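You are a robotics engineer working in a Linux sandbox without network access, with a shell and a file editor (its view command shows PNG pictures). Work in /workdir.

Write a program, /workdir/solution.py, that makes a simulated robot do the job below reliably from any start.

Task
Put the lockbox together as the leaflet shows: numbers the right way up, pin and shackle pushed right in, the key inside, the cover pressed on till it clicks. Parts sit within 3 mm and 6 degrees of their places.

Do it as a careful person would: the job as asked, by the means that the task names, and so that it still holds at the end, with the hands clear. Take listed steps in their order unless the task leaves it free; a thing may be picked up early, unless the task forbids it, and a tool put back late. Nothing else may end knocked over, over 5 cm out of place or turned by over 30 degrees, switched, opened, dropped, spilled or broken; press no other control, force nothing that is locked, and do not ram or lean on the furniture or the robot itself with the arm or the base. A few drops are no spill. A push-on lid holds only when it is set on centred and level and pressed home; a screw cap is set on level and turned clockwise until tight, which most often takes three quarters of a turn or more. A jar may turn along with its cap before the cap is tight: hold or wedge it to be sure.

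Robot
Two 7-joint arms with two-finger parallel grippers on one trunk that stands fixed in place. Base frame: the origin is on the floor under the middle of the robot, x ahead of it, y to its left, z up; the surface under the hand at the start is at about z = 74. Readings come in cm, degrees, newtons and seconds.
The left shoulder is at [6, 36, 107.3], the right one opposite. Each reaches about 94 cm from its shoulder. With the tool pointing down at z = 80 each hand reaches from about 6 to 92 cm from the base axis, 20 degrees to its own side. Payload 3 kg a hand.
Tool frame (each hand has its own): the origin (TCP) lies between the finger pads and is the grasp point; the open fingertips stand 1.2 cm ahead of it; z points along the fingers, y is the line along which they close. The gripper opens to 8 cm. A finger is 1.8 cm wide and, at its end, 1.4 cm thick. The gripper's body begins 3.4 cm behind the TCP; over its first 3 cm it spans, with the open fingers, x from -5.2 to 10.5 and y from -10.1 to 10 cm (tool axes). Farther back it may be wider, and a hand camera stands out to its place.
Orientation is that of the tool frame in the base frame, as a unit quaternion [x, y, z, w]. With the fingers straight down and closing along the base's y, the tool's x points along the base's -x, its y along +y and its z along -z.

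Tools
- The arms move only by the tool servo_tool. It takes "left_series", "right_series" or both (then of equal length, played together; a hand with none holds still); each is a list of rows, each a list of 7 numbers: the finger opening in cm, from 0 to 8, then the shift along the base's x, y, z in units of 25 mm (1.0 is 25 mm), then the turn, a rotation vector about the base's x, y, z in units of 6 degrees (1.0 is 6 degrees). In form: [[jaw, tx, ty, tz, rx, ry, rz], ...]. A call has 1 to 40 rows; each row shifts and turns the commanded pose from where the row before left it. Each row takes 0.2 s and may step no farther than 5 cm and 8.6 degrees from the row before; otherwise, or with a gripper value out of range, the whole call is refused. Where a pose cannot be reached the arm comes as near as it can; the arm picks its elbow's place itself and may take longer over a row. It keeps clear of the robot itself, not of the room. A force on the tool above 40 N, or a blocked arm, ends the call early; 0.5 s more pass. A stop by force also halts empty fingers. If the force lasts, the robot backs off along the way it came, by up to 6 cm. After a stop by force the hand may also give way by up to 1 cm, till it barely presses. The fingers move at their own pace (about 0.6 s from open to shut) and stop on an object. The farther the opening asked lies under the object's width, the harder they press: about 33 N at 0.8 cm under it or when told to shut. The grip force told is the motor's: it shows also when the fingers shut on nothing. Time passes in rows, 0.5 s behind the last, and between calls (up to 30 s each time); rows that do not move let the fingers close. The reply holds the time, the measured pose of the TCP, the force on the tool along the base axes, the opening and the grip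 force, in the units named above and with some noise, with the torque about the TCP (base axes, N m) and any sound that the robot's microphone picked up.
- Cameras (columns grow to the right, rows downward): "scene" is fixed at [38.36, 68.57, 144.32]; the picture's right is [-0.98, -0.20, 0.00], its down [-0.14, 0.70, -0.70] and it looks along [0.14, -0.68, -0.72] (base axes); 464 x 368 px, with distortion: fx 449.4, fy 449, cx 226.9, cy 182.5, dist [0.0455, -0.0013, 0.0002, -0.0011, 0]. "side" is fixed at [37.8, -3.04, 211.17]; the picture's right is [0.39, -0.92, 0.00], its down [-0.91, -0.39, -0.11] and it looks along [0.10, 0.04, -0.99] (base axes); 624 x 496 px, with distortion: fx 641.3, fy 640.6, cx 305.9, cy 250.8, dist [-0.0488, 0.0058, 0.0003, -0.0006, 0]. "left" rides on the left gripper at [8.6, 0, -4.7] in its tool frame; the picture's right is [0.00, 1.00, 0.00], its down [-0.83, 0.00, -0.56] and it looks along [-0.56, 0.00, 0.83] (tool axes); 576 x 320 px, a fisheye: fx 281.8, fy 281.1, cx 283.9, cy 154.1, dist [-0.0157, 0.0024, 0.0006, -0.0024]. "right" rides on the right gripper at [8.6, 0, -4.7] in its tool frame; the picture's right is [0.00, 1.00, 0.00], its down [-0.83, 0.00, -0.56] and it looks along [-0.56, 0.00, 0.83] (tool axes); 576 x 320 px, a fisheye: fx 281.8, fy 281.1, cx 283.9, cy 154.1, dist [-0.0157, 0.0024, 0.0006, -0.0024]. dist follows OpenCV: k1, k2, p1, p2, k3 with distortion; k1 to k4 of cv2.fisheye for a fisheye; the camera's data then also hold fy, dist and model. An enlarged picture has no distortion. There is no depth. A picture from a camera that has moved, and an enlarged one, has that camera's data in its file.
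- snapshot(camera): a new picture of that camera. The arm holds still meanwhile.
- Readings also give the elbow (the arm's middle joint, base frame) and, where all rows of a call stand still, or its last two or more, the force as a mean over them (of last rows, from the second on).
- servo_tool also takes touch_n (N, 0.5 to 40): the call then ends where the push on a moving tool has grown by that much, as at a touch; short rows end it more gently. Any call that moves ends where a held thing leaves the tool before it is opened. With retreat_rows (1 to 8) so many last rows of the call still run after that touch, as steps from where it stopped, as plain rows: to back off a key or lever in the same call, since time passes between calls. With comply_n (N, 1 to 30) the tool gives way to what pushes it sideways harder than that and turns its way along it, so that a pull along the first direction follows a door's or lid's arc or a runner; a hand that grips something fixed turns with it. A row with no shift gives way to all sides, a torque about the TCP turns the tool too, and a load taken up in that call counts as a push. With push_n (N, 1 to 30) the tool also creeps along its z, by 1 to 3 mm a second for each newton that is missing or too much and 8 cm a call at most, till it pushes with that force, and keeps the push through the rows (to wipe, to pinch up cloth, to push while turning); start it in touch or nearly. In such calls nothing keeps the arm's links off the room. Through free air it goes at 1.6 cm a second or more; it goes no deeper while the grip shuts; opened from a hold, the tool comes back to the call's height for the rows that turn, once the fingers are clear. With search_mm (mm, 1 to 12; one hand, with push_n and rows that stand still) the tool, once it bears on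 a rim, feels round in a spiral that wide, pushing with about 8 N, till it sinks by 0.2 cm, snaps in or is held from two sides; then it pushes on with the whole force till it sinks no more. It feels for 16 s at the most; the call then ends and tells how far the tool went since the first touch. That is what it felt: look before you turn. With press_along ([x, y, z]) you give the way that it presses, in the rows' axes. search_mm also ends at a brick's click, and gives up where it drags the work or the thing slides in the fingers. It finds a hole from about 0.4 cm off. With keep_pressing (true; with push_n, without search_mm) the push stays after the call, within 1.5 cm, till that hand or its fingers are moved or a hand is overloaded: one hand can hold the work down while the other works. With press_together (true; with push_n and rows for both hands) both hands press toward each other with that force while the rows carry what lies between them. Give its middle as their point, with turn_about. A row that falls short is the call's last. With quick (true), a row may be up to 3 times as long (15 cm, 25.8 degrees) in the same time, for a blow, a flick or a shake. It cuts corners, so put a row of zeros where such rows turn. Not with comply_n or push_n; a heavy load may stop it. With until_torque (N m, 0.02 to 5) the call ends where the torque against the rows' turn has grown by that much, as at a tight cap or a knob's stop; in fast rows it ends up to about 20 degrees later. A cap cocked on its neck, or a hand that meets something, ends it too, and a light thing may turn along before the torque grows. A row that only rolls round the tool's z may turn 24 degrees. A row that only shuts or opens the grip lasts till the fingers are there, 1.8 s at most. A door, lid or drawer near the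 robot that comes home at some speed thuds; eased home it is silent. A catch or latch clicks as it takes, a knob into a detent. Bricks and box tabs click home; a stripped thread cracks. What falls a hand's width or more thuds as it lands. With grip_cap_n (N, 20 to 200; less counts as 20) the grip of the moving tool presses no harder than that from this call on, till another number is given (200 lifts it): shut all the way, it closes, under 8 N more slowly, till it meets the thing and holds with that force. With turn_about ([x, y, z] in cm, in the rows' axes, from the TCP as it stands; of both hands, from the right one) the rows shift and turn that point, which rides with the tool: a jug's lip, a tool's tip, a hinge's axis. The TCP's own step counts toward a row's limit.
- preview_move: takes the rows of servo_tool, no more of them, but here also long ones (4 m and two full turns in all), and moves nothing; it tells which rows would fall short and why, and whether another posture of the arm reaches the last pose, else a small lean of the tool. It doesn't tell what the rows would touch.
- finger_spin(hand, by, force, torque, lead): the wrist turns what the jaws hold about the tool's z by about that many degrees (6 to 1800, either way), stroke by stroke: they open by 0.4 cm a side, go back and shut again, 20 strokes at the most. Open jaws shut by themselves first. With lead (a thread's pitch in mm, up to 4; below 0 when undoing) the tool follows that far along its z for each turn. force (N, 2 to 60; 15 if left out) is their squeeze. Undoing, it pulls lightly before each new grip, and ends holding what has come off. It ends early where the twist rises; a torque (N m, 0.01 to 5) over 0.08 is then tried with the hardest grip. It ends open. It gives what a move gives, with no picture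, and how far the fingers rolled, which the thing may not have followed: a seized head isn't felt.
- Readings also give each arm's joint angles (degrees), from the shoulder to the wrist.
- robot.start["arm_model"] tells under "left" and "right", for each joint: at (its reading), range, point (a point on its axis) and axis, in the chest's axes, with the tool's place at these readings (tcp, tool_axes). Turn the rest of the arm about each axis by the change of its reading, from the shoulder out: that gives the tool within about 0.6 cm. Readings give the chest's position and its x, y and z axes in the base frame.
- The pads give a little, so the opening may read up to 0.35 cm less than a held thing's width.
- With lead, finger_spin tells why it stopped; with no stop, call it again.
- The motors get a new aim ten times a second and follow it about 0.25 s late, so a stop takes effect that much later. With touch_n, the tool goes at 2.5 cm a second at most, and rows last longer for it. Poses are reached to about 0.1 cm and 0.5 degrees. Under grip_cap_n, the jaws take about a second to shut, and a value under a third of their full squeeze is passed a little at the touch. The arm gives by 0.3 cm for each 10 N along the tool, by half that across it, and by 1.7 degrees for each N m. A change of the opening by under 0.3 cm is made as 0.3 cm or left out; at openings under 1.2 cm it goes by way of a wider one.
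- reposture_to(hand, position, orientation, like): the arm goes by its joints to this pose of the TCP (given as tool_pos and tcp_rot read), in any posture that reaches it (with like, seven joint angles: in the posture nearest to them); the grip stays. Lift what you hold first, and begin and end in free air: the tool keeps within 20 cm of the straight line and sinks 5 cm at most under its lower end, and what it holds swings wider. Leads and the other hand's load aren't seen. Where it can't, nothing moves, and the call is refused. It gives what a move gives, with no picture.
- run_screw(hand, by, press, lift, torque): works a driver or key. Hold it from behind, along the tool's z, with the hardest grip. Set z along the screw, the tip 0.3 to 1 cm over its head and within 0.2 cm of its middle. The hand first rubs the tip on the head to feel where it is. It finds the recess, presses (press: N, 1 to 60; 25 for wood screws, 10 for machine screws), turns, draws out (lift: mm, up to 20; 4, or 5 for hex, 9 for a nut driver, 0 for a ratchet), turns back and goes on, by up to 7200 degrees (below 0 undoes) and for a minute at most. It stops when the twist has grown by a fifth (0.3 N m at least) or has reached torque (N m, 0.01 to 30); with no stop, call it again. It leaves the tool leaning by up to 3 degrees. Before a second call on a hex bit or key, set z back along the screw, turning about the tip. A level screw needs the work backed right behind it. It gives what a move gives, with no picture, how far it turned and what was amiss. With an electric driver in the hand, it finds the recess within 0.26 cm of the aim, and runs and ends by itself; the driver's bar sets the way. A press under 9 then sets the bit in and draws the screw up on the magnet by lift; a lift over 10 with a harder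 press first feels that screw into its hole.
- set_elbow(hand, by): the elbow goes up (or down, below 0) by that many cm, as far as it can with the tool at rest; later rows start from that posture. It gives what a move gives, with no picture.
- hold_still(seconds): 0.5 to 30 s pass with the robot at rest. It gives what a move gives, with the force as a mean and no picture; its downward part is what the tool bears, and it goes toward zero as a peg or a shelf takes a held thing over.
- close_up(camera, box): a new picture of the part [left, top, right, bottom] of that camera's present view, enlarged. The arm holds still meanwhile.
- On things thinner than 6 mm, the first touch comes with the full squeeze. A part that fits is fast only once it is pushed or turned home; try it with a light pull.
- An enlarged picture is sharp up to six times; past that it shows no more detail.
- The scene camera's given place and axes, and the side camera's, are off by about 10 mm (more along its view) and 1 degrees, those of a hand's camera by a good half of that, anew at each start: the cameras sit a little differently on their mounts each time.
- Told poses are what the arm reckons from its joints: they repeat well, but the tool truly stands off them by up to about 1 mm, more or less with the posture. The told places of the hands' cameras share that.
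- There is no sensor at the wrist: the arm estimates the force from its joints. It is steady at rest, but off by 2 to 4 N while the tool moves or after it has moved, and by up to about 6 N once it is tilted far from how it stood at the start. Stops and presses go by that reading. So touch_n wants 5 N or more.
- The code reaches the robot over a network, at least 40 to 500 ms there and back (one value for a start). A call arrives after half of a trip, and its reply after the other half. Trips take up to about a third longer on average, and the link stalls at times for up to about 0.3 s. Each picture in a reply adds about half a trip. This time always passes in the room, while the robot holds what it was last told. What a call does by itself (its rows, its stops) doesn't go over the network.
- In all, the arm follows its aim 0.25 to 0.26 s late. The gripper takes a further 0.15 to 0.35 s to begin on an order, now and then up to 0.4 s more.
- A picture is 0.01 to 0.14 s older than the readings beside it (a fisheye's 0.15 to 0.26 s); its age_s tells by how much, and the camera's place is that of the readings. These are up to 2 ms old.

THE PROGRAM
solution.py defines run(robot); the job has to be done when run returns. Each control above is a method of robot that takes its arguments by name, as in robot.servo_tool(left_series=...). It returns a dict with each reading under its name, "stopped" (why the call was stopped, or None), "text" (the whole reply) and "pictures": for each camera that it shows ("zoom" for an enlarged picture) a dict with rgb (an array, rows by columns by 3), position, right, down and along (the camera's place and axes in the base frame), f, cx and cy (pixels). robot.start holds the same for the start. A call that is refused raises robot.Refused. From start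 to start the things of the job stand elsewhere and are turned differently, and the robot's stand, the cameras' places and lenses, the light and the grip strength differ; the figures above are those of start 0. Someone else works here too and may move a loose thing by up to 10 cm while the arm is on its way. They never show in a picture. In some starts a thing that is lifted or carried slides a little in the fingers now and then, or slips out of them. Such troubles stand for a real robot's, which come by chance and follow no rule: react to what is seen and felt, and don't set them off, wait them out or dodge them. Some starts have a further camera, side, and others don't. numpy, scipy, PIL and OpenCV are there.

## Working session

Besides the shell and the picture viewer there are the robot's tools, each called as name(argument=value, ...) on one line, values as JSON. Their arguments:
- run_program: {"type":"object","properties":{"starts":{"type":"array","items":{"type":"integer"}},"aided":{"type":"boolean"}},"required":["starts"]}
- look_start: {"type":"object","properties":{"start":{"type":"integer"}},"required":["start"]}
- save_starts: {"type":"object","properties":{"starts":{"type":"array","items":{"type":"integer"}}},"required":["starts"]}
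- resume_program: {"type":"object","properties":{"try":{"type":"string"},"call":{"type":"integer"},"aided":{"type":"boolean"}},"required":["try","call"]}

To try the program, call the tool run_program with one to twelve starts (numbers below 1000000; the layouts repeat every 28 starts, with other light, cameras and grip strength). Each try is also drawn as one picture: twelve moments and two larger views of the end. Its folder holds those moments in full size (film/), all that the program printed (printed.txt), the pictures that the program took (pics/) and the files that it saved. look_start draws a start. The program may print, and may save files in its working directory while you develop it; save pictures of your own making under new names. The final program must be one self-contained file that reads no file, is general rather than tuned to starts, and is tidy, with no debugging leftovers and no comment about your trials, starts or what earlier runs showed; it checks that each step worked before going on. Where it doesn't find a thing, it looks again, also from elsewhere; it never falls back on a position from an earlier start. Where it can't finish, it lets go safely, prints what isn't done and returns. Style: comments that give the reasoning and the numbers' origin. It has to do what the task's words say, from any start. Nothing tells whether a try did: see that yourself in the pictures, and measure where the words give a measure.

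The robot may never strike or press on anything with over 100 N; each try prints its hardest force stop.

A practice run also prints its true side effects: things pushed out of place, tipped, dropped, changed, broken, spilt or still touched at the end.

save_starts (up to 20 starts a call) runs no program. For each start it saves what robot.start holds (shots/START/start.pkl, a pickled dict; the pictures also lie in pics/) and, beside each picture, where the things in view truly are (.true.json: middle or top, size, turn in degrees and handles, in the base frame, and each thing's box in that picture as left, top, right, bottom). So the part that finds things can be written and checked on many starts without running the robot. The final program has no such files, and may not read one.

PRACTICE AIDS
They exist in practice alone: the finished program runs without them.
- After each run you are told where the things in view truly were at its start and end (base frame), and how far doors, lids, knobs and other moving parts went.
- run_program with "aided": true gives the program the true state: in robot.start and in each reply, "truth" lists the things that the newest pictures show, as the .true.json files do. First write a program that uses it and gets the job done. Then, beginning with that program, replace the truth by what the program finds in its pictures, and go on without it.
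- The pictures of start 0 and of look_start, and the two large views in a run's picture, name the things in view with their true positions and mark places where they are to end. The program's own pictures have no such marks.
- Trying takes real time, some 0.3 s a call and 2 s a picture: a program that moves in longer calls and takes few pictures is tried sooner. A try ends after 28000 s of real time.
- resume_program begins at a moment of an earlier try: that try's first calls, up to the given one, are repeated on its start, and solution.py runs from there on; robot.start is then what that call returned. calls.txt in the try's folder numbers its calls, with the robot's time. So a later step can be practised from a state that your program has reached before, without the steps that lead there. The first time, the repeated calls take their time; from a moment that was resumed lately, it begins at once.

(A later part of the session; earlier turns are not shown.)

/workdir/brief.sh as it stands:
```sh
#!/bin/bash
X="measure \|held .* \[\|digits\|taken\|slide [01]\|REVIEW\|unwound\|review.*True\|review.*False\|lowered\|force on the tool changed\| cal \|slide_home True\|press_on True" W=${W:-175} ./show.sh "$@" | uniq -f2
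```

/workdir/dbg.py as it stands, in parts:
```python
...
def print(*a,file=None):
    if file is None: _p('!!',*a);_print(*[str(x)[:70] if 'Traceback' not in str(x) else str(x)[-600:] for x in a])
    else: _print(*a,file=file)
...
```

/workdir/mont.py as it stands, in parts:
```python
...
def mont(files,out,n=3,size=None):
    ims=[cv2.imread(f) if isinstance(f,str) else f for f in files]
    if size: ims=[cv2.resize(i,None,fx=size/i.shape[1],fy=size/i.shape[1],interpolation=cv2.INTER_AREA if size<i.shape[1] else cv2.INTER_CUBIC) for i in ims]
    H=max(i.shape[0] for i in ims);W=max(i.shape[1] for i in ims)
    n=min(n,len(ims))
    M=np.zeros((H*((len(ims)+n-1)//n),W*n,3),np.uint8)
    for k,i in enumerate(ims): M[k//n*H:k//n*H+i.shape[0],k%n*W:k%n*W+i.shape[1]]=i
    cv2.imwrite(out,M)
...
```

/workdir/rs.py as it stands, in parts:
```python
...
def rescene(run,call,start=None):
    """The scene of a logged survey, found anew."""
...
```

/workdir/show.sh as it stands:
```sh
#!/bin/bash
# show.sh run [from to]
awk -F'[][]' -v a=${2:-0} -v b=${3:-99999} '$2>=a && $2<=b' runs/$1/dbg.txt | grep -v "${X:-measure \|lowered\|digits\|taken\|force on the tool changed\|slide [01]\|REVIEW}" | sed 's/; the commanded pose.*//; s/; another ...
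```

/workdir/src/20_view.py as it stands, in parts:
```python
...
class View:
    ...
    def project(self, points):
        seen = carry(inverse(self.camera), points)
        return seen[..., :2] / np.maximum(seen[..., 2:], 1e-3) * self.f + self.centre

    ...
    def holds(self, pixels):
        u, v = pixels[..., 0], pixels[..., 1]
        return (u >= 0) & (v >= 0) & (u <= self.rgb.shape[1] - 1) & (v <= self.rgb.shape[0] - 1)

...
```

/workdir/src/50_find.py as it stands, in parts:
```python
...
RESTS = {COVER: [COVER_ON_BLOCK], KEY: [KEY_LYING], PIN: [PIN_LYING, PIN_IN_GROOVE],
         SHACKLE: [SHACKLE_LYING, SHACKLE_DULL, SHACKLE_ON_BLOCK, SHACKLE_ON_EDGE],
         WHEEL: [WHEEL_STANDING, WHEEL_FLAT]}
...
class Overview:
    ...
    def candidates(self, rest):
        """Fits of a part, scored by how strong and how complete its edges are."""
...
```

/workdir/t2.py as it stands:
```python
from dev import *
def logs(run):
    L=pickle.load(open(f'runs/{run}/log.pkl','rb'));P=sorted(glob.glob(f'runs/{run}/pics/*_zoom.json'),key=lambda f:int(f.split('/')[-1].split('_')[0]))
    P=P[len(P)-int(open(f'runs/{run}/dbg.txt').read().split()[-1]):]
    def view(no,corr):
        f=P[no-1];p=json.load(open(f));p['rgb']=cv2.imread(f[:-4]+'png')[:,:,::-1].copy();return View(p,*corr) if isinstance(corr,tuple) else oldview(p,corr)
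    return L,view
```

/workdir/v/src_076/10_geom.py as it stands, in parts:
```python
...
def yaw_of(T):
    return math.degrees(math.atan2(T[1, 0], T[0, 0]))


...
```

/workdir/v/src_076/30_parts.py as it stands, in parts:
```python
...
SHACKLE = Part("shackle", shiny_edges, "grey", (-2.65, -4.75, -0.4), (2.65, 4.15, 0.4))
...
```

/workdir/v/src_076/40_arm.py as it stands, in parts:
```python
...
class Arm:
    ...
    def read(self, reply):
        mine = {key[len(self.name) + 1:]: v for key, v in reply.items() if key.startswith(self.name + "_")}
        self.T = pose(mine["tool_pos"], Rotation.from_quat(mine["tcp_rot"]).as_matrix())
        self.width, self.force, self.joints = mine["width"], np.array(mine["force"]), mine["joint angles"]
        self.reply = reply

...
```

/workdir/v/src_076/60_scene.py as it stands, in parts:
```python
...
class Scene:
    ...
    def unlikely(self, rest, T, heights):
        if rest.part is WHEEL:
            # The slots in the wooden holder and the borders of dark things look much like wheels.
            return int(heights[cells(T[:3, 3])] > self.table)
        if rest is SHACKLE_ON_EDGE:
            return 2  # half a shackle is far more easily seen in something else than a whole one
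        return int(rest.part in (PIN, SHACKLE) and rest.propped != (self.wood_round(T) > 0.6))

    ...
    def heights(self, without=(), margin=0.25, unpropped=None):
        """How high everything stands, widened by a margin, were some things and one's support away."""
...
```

run_program(starts=[1123,1125,1134,1141,1128,1144], aided=true)

```text
start 1123: the program ran to its end; ended at 2145 s after 1441 calls; force stops 0; side effects: none; picture: runs/079_start1123/film.png
truly, at the start (base frame, cm): lockbox case middle [78.0, 6.8, 75.9], turned -64.0 degrees; number wheel middle [72.5, 17.1, 75.5], turned 87.0 degrees; number wheel middle [70.8, -25.5, 75.5], turned 99.0 degrees; number wheel middle [53.8, -7.1, 75.5], turned -175.0 degrees; axle pin middle [47.1, -20.7, 74.5], turned 31.0 degrees; steel shackle middle [82.3, -12.4, 76.2], turned -117.0 degrees; door key middle [53.6, 1.4, 74.5], turned -147.0 degrees; lockbox cover middle [69.7, 28.2, 76.4], turned -1.0 degrees; wheel holder middle [66.0, -15.0, 74.8], turned -90.0 degrees; cover rest block middle [74.7, 32.7, 75.2], turned -67.0 degrees; shackle block middle [81.1, -11.8, 74.9], turned -117.0 degrees
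truly, at the end (base frame, cm): lockbox case middle [40.0, 16.0, 75.9], turned -49.0 degrees; number wheel middle [72.5, 17.1, 75.5], turned 87.0 degrees; number wheel middle [70.8, -25.5, 75.5], turned 99.0 degrees; number wheel middle [53.8, -7.1, 75.5], turned -175.0 degrees; axle pin middle [47.1, -20.7, 74.5], turned 31.0 degrees; steel shackle middle [46.3, 3.2, 74.4], turned -15.0 degrees; door key middle [53.6, 1.4, 74.5], turned -147.0 degrees; lockbox cover middle [69.7, 28.2, 76.4], turned -1.0 degrees; wheel holder middle [66.0, -15.0, 74.8], turned -90.0 degrees; shackle block middle [81.1, -11.8, 74.9], turned -117.0 degrees; cover rest block middle [74.7, 32.7, 75.2], turned -67.0 degrees
there is no way to get at the shackle; looking again
the shackle isn't where it was seen; looking again
the shackle isn't where it was seen; looking again
the shackle isn't where it was seen; looking again
there is no way to get at the shackle; looking again
there is no way to get at the shackle; looking again
the shackle isn't where it was seen; looking again
the shackle isn't where it was seen; looking again
STRESS ok1 ok1 ok12 ok1 ok1
not done: shackle

start 1125: the program ran to its end; ended at 1348 s after 951 calls; force stops 0; side effects: none; picture: runs/079_start1125/film.png
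truly, at the start (base frame, cm): lockbox case middle [63.2, 16.8, 75.9], turned 180.0 degrees; number wheel middle [61.5, -28.3, 75.5], turned -144.0 degrees; number wheel middle [78.0, -9.3, 75.5], turned 82.0 degrees; number wheel middle [62.1, 5.2, 75.5], turned 179.0 degrees; axle pin middle [52.2, -30.5, 74.5], turned -78.0 degrees; steel shackle middle [88.1, -23.4, 76.2], turned -75.0 degrees; door key middle [76.3, 11.7, 74.5], turned 48.0 degrees; lockbox cover middle [76.6, 26.3, 76.5], turned -86.0 degrees; cover rest block middle [76.6, 26.3, 75.2], turned -86.0 degrees; wheel holder middle [71.0, -20.0, 74.8], turned -90.0 degrees; shackle block middle [86.8, -23.8, 74.9], turned -75.0 degrees
truly, at the end (base frame, cm): lockbox case middle [54.2, 20.4, 75.9], turned 179.0 degrees; number wheel middle [61.5, -28.3, 75.5], turned -144.0 degrees; number wheel middle [78.0, -9.3, 75.5], turned 82.0 degrees; number wheel middle [62.1, 5.2, 75.5], turned 179.0 degrees; axle pin middle [52.2, -30.5, 74.5], turned -78.0 degrees; steel shackle middle [48.6, -2.9, 74.4], turned 74.0 degrees; door key middle [76.3, 11.7, 74.5], turned 48.0 degrees; lockbox cover middle [76.6, 26.3, 76.5], turned -86.0 degrees; wheel holder middle [71.0, -19.9, 74.8], turned -91.0 degrees; cover rest block middle [76.6, 26.3, 75.2], turned -86.0 degrees
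the case isn't where it was seen; looking again
the fingers were stopped on their way to the shackle; looking again
the right hand has lost what it held; looking again
the right hand has lost what it held; looking again
STRESS ok1 ok2 ok5 ok1 ok2
not done: shackle

start 1134: the program ran to its end; ended at 1126 s after 778 calls; force stops 0; side effects: none; picture: runs/079_start1134/film.png
truly, at the start (base frame, cm): lockbox case middle [71.4, 4.9, 75.9], turned -110.0 degrees; number wheel middle [85.4, 8.1, 75.5], turned 78.0 degrees; number wheel middle [55.1, 7.1, 75.5], turned -100.0 degrees; number wheel middle [78.4, -27.1, 75.5], turned 180.0 degrees; axle pin middle [57.5, -19.7, 74.5], turned -125.0 degrees; steel shackle middle [84.7, -13.0, 76.2], turned -97.0 degrees; door key middle [67.3, 19.8, 74.5], turned -35.0 degrees; lockbox cover middle [81.0, 26.0, 76.4], turned -125.0 degrees; wheel holder middle [71.0, -15.0, 74.8], turned -90.0 degrees; shackle block middle [83.4, -12.9, 74.9], turned -97.0 degrees; cover rest block middle [84.0, 20.0, 75.2], turned -108.0 degrees
truly, at the end (base frame, cm): lockbox case middle [71.4, 4.9, 75.9], turned -110.0 degrees; number wheel middle [85.4, 8.1, 75.5], turned 78.0 degrees; number wheel middle [55.1, 7.1, 75.5], turned -100.0 degrees; number wheel middle [75.9, -44.2, 75.5], turned 172.0 degrees; axle pin middle [57.5, -19.7, 74.5], turned -125.0 degrees; steel shackle middle [41.4, -29.5, 74.4], turned 26.0 degrees; door key middle [67.3, 19.8, 74.5], turned -35.0 degrees; lockbox cover middle [81.0, 26.0, 76.4], turned -125.0 degrees; wheel holder middle [71.0, -15.0, 74.8], turned -90.0 degrees
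the fingers were stopped on their way to the shackle; looking again
the fingers were stopped on their way to the shackle; looking again
STRESS ok1 ok1 ok1 ok4 ok1
not done: shackle

start 1141: the program ran to its end; ended at 1564 s after 973 calls; force stops 0; side effects: none; picture: runs/079_start1141/film.png
truly, at the start (base frame, cm): lockbox case middle [60.6, -7.0, 75.9], turned 103.0 degrees; number wheel middle [76.3, 7.0, 75.5], turned -135.0 degrees; number wheel middle [74.0, -3.6, 75.5], turned -120.0 degrees; number wheel middle [50.2, -21.9, 75.5], turned 152.0 degrees; axle pin middle [64.4, -32.8, 75.5], turned -86.0 degrees; steel shackle middle [83.4, -14.7, 76.2], turned -57.0 degrees; door key middle [66.4, 5.1, 74.5], turned -31.0 degrees; lockbox cover middle [75.5, 29.2, 75.2], turned 85.0 degrees; cover rest block middle [72.0, 19.0, 75.2], turned -90.0 degrees; wheel holder middle [66.9, -28.5, 74.8], turned -86.0 degrees; shackle block middle [82.3, -15.5, 74.9], turned -57.0 degrees; leaflet middle [103.1, 2.2, 87.3], turned -98.0 degrees
truly, at the end (base frame, cm): lockbox case middle [60.6, -7.0, 75.9], turned 103.0 degrees; number wheel middle [76.3, 7.0, 75.5], turned -135.0 degrees; number wheel middle [74.0, -3.6, 75.5], turned -120.0 degrees; number wheel middle [50.5, -23.2, 75.5], turned -139.0 degrees; axle pin middle [64.8, -34.1, 75.5], turned -82.0 degrees; steel shackle middle [43.8, -20.0, 74.4], turned -119.0 degrees; door key middle [66.4, 5.1, 74.5], turned -31.0 degrees; lockbox cover middle [75.5, 29.2, 75.2], turned 85.0 degrees; wheel holder middle [67.0, -29.7, 74.8], turned -82.0 degrees; shackle block middle [82.3, -15.4, 74.9], turned -57.0 degrees
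the fingers were stopped on their way to the shackle; looking again
the fingers were stopped on their way to the shackle; looking again
the fingers were stopped on their way to the shackle; looking again
STRESS ok1 ok1 ok1 ok1 ok6
not done: shackle

start 1128: the program ran to its end; ended at 1819 s after 989 calls; force stops 0; side effects: none; picture: runs/079_start1128/film.png
truly, at the start (base frame, cm): lockbox case middle [75.0, -3.7, 75.9], turned 161.0 degrees; number wheel middle [65.0, 7.7, 75.5], turned 150.0 degrees; number wheel middle [82.3, -31.7, 75.5], turned -41.0 degrees; number wheel middle [62.8, -9.9, 75.5], turned -122.0 degrees; axle pin middle [68.0, -37.6, 74.5], turned 156.0 degrees; steel shackle middle [87.4, -21.3, 76.2], turned -86.0 degrees; door key middle [72.6, 9.4, 74.5], turned -21.0 degrees; lockbox cover middle [69.4, 26.1, 76.5], turned 123.0 degrees; cover rest block middle [66.6, 22.6, 75.2], turned -97.0 degrees; wheel holder middle [66.0, -25.0, 74.8], turned -90.0 degrees; leaflet middle [95.6, 6.4, 87.3], turned -84.0 degrees
truly, at the end (base frame, cm): lockbox case middle [75.0, -3.7, 75.9], turned 161.0 degrees; number wheel middle [65.0, 7.7, 75.5], turned 150.0 degrees; number wheel middle [82.3, -31.7, 75.5], turned -41.0 degrees; number wheel middle [62.8, -9.9, 75.5], turned -122.0 degrees; axle pin middle [68.0, -37.6, 74.5], turned 156.0 degrees; steel shackle middle [47.6, -15.9, 74.4], turned -112.0 degrees; door key middle [72.6, 9.4, 74.5], turned -21.0 degrees; lockbox cover middle [69.4, 26.1, 76.5], turned 123.0 degrees; wheel holder middle [66.0, -25.0, 74.8], turned -90.0 degrees; shackle block middle [86.3, -21.3, 74.9], turned -85.0 degrees; cover rest block middle [66.6, 22.6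, 75.2], turned -97.0 degrees
the fingers were stopped on their way to the shackle; looking again
the fingers were stopped on their way to the shackle; looking again
the fingers were stopped on their way to the shackle; looking again
STRESS ok1 ok2 ok1 ok5 ok1
not done: shackle

start 1144: the program ran to its end; ended at 1889 s after 1120 calls; force stops 0; side effects: none; picture: runs/079_start1144/film.png
truly, at the start (base frame, cm): lockbox case middle [54.8, 1.9, 75.9], turned 129.0 degrees; number wheel middle [74.5, 8.5, 75.5], turned -174.0 degrees; number wheel middle [47.7, -25.3, 75.5], turned -91.0 degrees; number wheel middle [78.9, -27.2, 75.5], turned 169.0 degrees; axle pin middle [72.2, -39.9, 74.5], turned 166.0 degrees; steel shackle middle [79.3, -18.1, 76.2], turned -116.0 degrees; door key middle [77.0, -3.0, 74.5], turned -48.0 degrees; lockbox cover middle [80.1, 20.2, 76.2], turned -160.0 degrees; wheel holder middle [66.0, -25.0, 74.8], turned -90.0 degrees; shackle block middle [78.1, -17.5, 74.9], turned -116.0 degrees
truly, at the end (base frame, cm): lockbox case middle [54.8, 1.9, 75.9], turned 129.0 degrees; number wheel middle [74.5, 8.5, 75.5], turned -174.0 degrees; number wheel middle [47.7, -25.3, 75.5], turned -91.0 degrees; number wheel middle [78.9, -27.2, 75.5], turned 169.0 degrees; axle pin middle [72.2, -39.9, 74.5], turned 166.0 degrees; steel shackle middle [50.0, -14.1, 74.4], turned -35.0 degrees; door key middle [77.0, -3.0, 74.5], turned -48.0 degrees; lockbox cover middle [80.1, 20.2, 76.2], turned -160.0 degrees; wheel holder middle [66.0, -25.0, 74.8], turned -90.0 degrees; shackle block middle [78.1, -17.5, 74.9], turned -116.0 degrees; cover rest block middle [75.6, 15.2, 75.2], turned -78.0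 degrees
the right hand has lost what it held; looking again
the right hand has lost what it held; looking again
the right hand has lost what it held; looking again
the shackle isn't where it was seen; looking again
STRESS ok3 ok2 ok1 ok4 ok1
not done: shackle
```

```bash
cd /workdir; for r in 079_start1134 079_start1141 079_start1128 079_start1125; do echo == $r; grep -B9 "were stopped" runs/$r/dbg.txt | grep "PLAN\|FALLEN\|lowered \[[^]]* [0-9]*\.[0-9]* *\] .*\|were stopped" | grep -v "lowered \[[^]]*0\.0[0-9]* *\] \[" | cut -c1-150; done
```

```text
== 079_start1134
[388] 551s   FALLEN shackle 0.81 3 [ 67.94 -22.03  75.08] [-23.  -1.] off [-0.06 -0.01  0.69]
[388] 551s PLAN shackle : shackle at [ 67.9 -22. ] -160, right arm, cost 5.2 (grip 5 lean 0) -> [48. -8.] 34
[395] 572s   lowered [ 0.11 -0.04  0.12] [-0.3 -1.2  0.1] rows left None
[398] 576s   lowered [ 0.   -0.03  1.49] [-0.4 -0.4  1.7] rows left None
[398] 576s !! the fingers were stopped on their way to the shackle; looking again
[485] 689s   FALLEN shackle 0.76 3 [ 67.96 -22.    75.11] [-22.   0.] off [0.01 0.06 0.72]
[485] 689s PLAN shackle : shackle at [ 68. -22.] -160, right arm, cost 5.2 (grip 5 lean 0) -> [48. -8.] 34
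[494] 709s   lowered [-0.    0.    1.77] [ 0.2 -1.   2.9] rows left None
[494] 709s !! the fingers were stopped on their way to the shackle; looking again
== 079_start1141
[504] 790s   FALLEN shackle 0.79 3 [ 62.47 -23.6   75.08] [27.  1.] off [-0.08  0.12  0.66]
[504] 790s PLAN shackle : shackle at [ 62.5 -23.6] 16, right arm, cost 5.6 (grip 5 lean 0) -> [ 44. -20.] -118
[514] 812s   lowered [ 0.01 -0.03  1.62] [-0.4  1.8 -1.3] rows left None
[514] 812s !! the fingers were stopped on their way to the shackle; looking again
[605] 950s   FALLEN shackle 0.77 3 [ 62.51 -23.59  75.05] [28.  0.] off [-0.03 -0.15  0.63]
[605] 950s PLAN shackle : shackle at [ 62.5 -23.6] 16, right arm, cost 5.5 (grip 5 lean 0) -> [ 46. -20.] -58
[616] 978s   lowered [0.03 0.03 1.59] [ 0.7  0.6 -0.1] rows left None
[616] 978s !! the fingers were stopped on their way to the shackle; looking again
[759] 1197s PLAN shackle : shackle at [ 63.2 -24.4] 95, right arm, cost 1.0 (grip 0 lean 0) -> [ 62.16 -21.39] 95
[764] 1217s   lowered [0.02 0.07 0.18] [0.  1.2 0.3] rows left None
[847] 1340s   FALLEN shackle 0.55 3 [ 63.46 -24.12  74.89] [ -4. -16.] off [ 0.2  -0.07  0.47]
[847] 1340s PLAN shackle : shackle at [ 63.5 -24.1] 87, right arm, cost -1.0 (grip 0 lean 0) -> [ 67.46 -16.12] 87
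[852] 1370s   lowered [-0.06 -0.03  1.33] [-1.9  0.1  2.1] rows left None
[852] 1370s !! the fingers were stopped on their way to the shackle; looking again
== 079_start1128
[166] 289s   FALLEN shackle 0.82 3 [ 84.75 -17.95  75.48] [28. -0.] off [-3.1   3.13  1.1 ]
[166] 289s PLAN shackle : shackle at [ 84.8 -18. ] -50, right arm, cost 6.5 (grip 6 lean 11) -> [ 48. -10.] 99
[178] 321s   lowered [-0.04  0.04  1.82] [-1.   1.3  0.9] rows left None
[178] 321s !! the fingers were stopped on their way to the shackle; looking again
[517] 923s   FALLEN shackle 0.67 3 [ 83.01 -24.61  75.25] [-25.   1.] off [-0.35 -0.08  0.87]
[517] 923s PLAN shackle : shackle at [ 83.  -24.6] 176, right arm, cost 5.5 (grip 5 lean 0) -> [ 48. -14.] 56
[529] 965s   lowered [0.06 0.04 1.81] [ 0.8 -0.3 -0.3] rows left None
[529] 965s !! the fingers were stopped on their way to the shackle; looking again
[617] 1118s   FALLEN shackle 0.70 3 [ 82.99 -24.57  75.25] [-25.   2.] off [-0.4  -0.18  0.87]
[617] 1118s PLAN shackle : shackle at [ 83.  -24.6] 176, right arm, cost 5.5 (grip 5 lean 0) -> [ 48. -14.] 56
[629] 1156s   lowered [0.05 0.04 1.79] [ 1.  -0.3 -0.1] rows left None
[629] 1156s !! the fingers were stopped on their way to the shackle; looking again
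== 079_start1125
[397] 549s   FALLEN shackle 0.72 3 [ 66.81 -12.89  75.3 ] [24. -0.] off [-0.23  0.1   0.9 ]
[397] 549s PLAN shackle : shackle at [ 66.8 -12.9] -50, right arm, cost 5.4 (grip 5 lean 0) -> [46.  2.] 9
[407] 572s   lowered [ 0.02 -0.04  1.62] [-0.5 -0.5  0. ] rows left None
[407] 572s !! the fingers were stopped on their way to the shackle; looking again
```

```bash
cd /workdir; W=230 ./brief.sh 079_start1123 | grep "PLAN\|!!\|SURVEY\|FALLEN\|STRESS" | sed 's/\(wheel\|cover\|key\|pin\)([^)]*)//g' | cut -c1-150 | sed -n '9,48p'
```

```text
[213] 333s STRESS result ok1
[218] 344s STRESS dropped [ 70.8  -15.97  74.8 ] -51.193204202888424
[274] 403s SURVEY case(78.2 6.7 -64)
[335] 483s SURVEY case(78.1 6.8 -64)
[422] 608s SURVEY case(46.1 5.9 -49) shackle(96.3 16.8 86)
[422] 608s PLAN shackle : none
[422] 608s !! there is no way to get at the shackle; looking again
[491] 704s SURVEY case(46.0 6.0 -48) shackle(70.9 19.2 -79)
[491] 704s PLAN shackle : shackle at [70.9 19.2] -79, left arm, cost 0.3 (grip 0 lean 0) 
[496] 727s !! the shackle isn't where it was seen; looking again
[593] 862s   FALLEN shackle 0.18 3 [51.12  2.77 73.11] [-19. -55.] off [-1.39 -1.22 -1.27]
[593] 862s !! the shackle isn't where it was seen; looking again
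[660] 967s   FALLEN shackle 0.78 3 [ 73.36 -16.19  75.37] [-10.   9.] off [ 0.18 -0.14  0.99]
[660] 967s SURVEY case(46.1 5.9 -49) shackle(73.4 -16.2 44)
[772] 1126s   FALLEN shackle 0.19 3 [ 48.42 -22.85  73.84] [13. -3.] off [-2.64 -1.88 -0.54]
[772] 1126s !! the shackle isn't where it was seen; looking again
[858] 1246s SURVEY case(40.1 15.9 -49) shackle(95.6 1.3 169)
[858] 1246s PLAN shackle : none
[858] 1246s !! there is no way to get at the shackle; looking again
[940] 1360s SURVEY case(40.1 15.9 -49) shackle(95.2 11.0 -177)
[940] 1360s PLAN shackle : none
[940] 1360s !! there is no way to get at the shackle; looking again
[1017] 1474s   FALLEN shackle 0.29 3 [ 48.06 -19.56  72.57] [67.  8.] off [-1.88  1.23 -1.81]
[1017] 1474s !! the shackle isn't where it was seen; looking again
[1087] 1585s   FALLEN shackle 0.21 3 [79.01 33.06 74.89] [-2.  3.] off [0.7  0.67 0.51]
[1087] 1585s !! the shackle isn't where it was seen; looking again
[1156] 1692s   FALLEN shackle 0.69 3 [ 73.36 -16.22  75.4 ] [-10.   9.] off [-0.36  0.14  1.02]
[1156] 1692s SURVEY case(40.1 15.9 -49) shackle(73.4 -16.2 44)
[1156] 1692s PLAN shackle : shackle at [ 73.4 -16.2] 44, right arm, cost 1.6 (grip 1 lean 10) -> [44.  0.] -150
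[1181] 1752s PLAN shackle : shackle at [44.  0.] -150, left arm, cost 0.2 (grip 0 lean 0) 
[1200] 1778s STRESS result ok12
[1208] 1790s STRESS dropped [61.65 -7.6  74.8 ] 161.00460682234393
[1277] 1875s   FALLEN shackle 0.78 3 [61.35 -7.43 75.5 ] [10. 11.] off [-0.65  0.28  1.12]
[1277] 1875s SURVEY case(40.1 16.0 -49) shackle(61.4 -7.4 -112)
[1277] 1875s PLAN shackle : shackle at [61.4 -7.4] -112, right arm, cost 0.4 (grip 0 lean 14) -> [46.  4.] 142
[1299] 1925s PLAN shackle : shackle at [46.  4.] 142, left arm, cost 0.2 (grip 0 lean 0) 
[1318] 1956s STRESS result ok1
[1323] 1968s STRESS dropped [ 76.34 -10.3   74.9 ] -125.0349129004698
[1395] 2065s   FALLEN shackle 0.81 3 [ 76.04 -10.98  75.16] [25.  0.] off [-0.26 -0.24  0.78]
[1395] 2065s SURVEY case(40.0 16.0 -49) shackle(76.0 -11.0 -14)
```

```bash
cd /workdir; cat > t96.py <<'E'
from t2 import *
run='079_start1123';L,view=logs(run)
T=[e for e in L if e['kind']=='fallen' and e['call']==660][0]['out']
ims=[cv2.imread(f'runs/{run}/n660_fallen.jpg')]
for call in (274,):
    e=[e for e in L if e['kind']=='survey' and e['call']==call][0]
    for v in e['views']:
        v=view(*v);p=v.project(T[:3,3])
        if v.holds(p) and 70<p[0]<v.rgb.shape[1]-70 and 70<p[1]<v.rgb.shape[0]-70:
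            u,w=p.astype(int);ims.append(v.rgb[w-70:w+70,u-70:u+70,::-1].copy())
mont(ims,'v/m.png',3,330)
E
python3 t96.py
```

```text
(no output)
```

View /workdir/v/m.png

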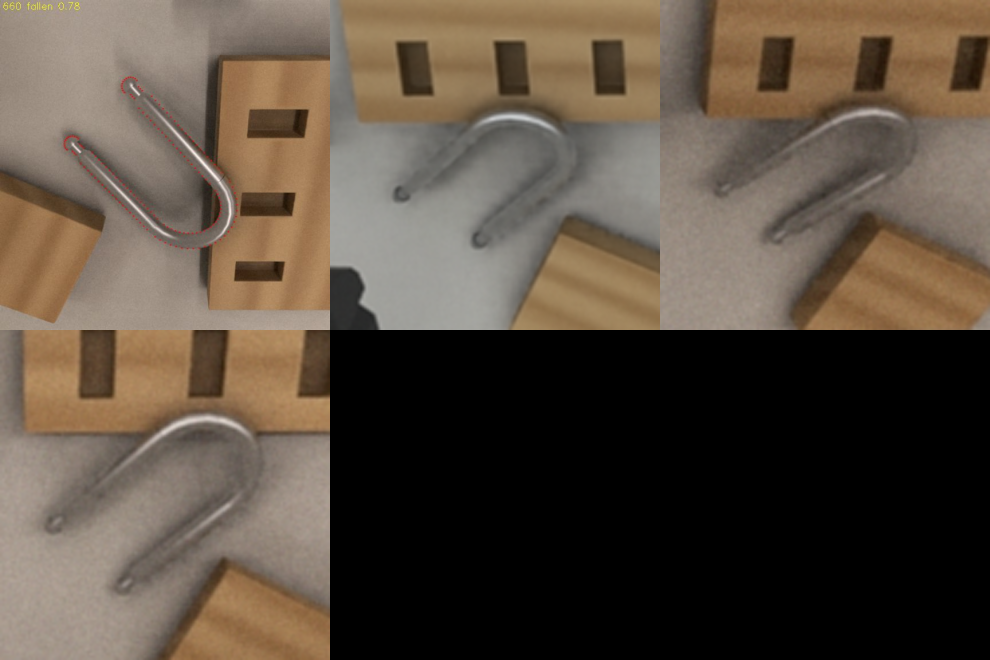

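```bash
cd /workdir; cat > t97.py <<'E'
from rs import *
import rs;rs.SHOW=''
for run in sys.argv[1:]:
  L,view=logs(run);txt=open(f'runs/{run}/dbg.txt').read().split('\n')
  drops=[(int(l[1:l.index(']')]),np.array(l.split('[')[2].split(']')[0].split(),float)) for l in txt if 'STRESS dropped' in l]
  for n,c in drops:
    call=[e['call'] for e in L if e['kind']=='survey' and e['call']>n]
    if not call: continue
    keep=RESTS.pop(SHACKLE)
    sc,arms,todo,views=rescene(run,call[0]);RESTS[SHACKLE]=keep;h=sc.heights();C=[]
    for k,rest in enumerate(keep):
        for o in sc.overviews:
            for T,s in o.candidates(rest): C.append((s*0.6**sc.unlikely(rest,T,h),s,k,T))
    near=sorted([x for x in C if np.linalg.norm(x[3][:2,3]-c[:2])<8],key=lambda x:-x[0]);far=sorted([x for x in C if np.linalg.norm(x[3][:2,3]-c[:2])>=8],key=lambda x:-x[0])
    f=lambda x:'%.2f/%.2f r%d (%.0f %.0f %d)'%(x[0],x[1],x[2],*x[3][:2,3],yaw_of(x[3]))
    print(run[-4:],call[0],c[:2].round(),'near',*map(f,near[:2]),'far',*map(f,far[:1]),flush=True)
E
export OMP_NUM_THREADS=1; (timeout 560 python3 t97.py 079_start1123 079_start1125 079_start1134 | grep near > v/a.txt &  timeout 560 python3 t97.py 079_start1141 079_start1128 079_start1144 | grep near > v/b.txt; wait); cat v/a.txt v/b.txt
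```

```text
1123 172 [61. -6.] near 0.68/0.68 r0 (61 -7 42) 0.62/0.62 r0 (61 -7 40) far 0.22/0.22 r1 (96 17 86)
1123 274 [ 71. -16.] near 0.18/0.18 r1 (74 -16 46) 0.14/0.14 r1 (74 -17 47) far 0.17/0.17 r1 (96 17 98)
1123 1277 [62. -8.] near 0.75/0.75 r0 (62 -8 -111) 0.35/0.35 r0 (61 -7 -107) far 0.18/0.18 r1 (50 -20 120)
1123 1395 [ 76. -10.] near 0.37/0.37 r0 (76 -11 -17) 0.37/0.37 r0 (77 -10 -13) far 0.19/0.19 r1 (96 17 92)
1125 144 [ 68. -27.] near 0.21/0.21 r2 (69 -26 98) 0.20/0.20 r2 (69 -26 99) far 0.23/0.23 r1 (64 9 -88)
1125 323 [ 66. -13.] near 0.31/0.31 r0 (67 -14 -49) 0.25/0.25 r0 (67 -13 -50) far 0.32/0.32 r1 (64 8 -89)
1125 731 [ 67. -14.] near 0.32/0.32 r2 (67 -14 85) 0.19/0.32 r0 (67 -14 84) far 0.17/0.17 r1 (89 28 101)
1125 846 [ 67. -23.] near 0.36/0.36 r2 (68 -24 -146) 0.32/0.53 r0 (68 -23 -147) far 0.19/0.19 r1 (89 28 95)
1134 165 [ 80. -18.] near 0.61/0.61 r0 (81 -23 -50) 0.56/0.56 r0 (81 -23 -50) far 0.17/0.17 r1 (97 30 103)
1134 260 [ 66. -13.] near 0.66/0.66 r0 (66 -13 123) 0.60/0.60 r0 (66 -13 127) far 0.14/0.14 r1 (78 -44 165)
1134 388 [ 69. -22.] near 0.68/0.68 r0 (68 -22 -160) 0.59/0.59 r0 (68 -22 -160) far 0.14/0.14 r1 (97 31 108)
1141 158 [ 84. -22.] near 0.31/0.31 r0 (85 -20 -117) 0.22/0.22 r1 (85 -19 -121) far 0.18/0.18 r1 (99 23 89)
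1141 266 [ 73. -28.] near 0.25/0.25 r0 (73 -28 -153) 0.25/0.25 r0 (73 -29 -153) far 0.16/0.16 r1 (97 18 170)
1141 504 [ 61. -23.] near 0.40/0.66 r0 (63 -24 16) 0.25/0.25 r2 (62 -23 15) far 0.28/0.47 r1 (82 -14 121)
1128 166 [ 85. -19.] near 0.26/0.26 r2 (88 -21 -50) 0.23/0.23 r2 (83 -19 129) far 0.19/0.19 r1 (87 24 85)
1128 384 [ 83. -23.] near 0.35/0.35 r1 (80 -23 33) 0.30/0.30 r0 (80 -23 30) far 0.21/0.21 r1 (87 25 88)
1128 517 [ 81. -22.] near 0.28/0.28 r0 (83 -25 175) 0.24/0.24 r2 (87 -19 0) far 0.20/0.20 r1 (87 24 84)
1128 947 [ 62. -29.] near 0.35/0.35 r2 (62 -29 52) 0.33/0.33 r2 (62 -29 52) far 0.20/0.20 r1 (87 25 89)
1144 381 [ 76. -13.] near 0.17/0.17 r1 (75 -11 -94) 0.16/0.16 r1 (75 -12 -85) far 0.17/0.17 r1 (98 22 94)
1144 583 [ 64. -32.] near 0.53/0.53 r0 (65 -33 159) 0.50/0.50 r0 (65 -33 152) far 0.16/0.16 r1 (96 5 163)
1144 682 [ 74. -15.] near 0.23/0.23 r0 (78 -13 24) 0.22/0.22 r0 (78 -13 5) far 0.22/0.22 r0 (83 -17 -174)
1144 1075 [ 68. -19.] near 0.27/0.27 r2 (70 -20 -110) 0.23/0.23 r2 (69 -20 -113) far 0.19/0.19 r1 (77 9 -76)
```

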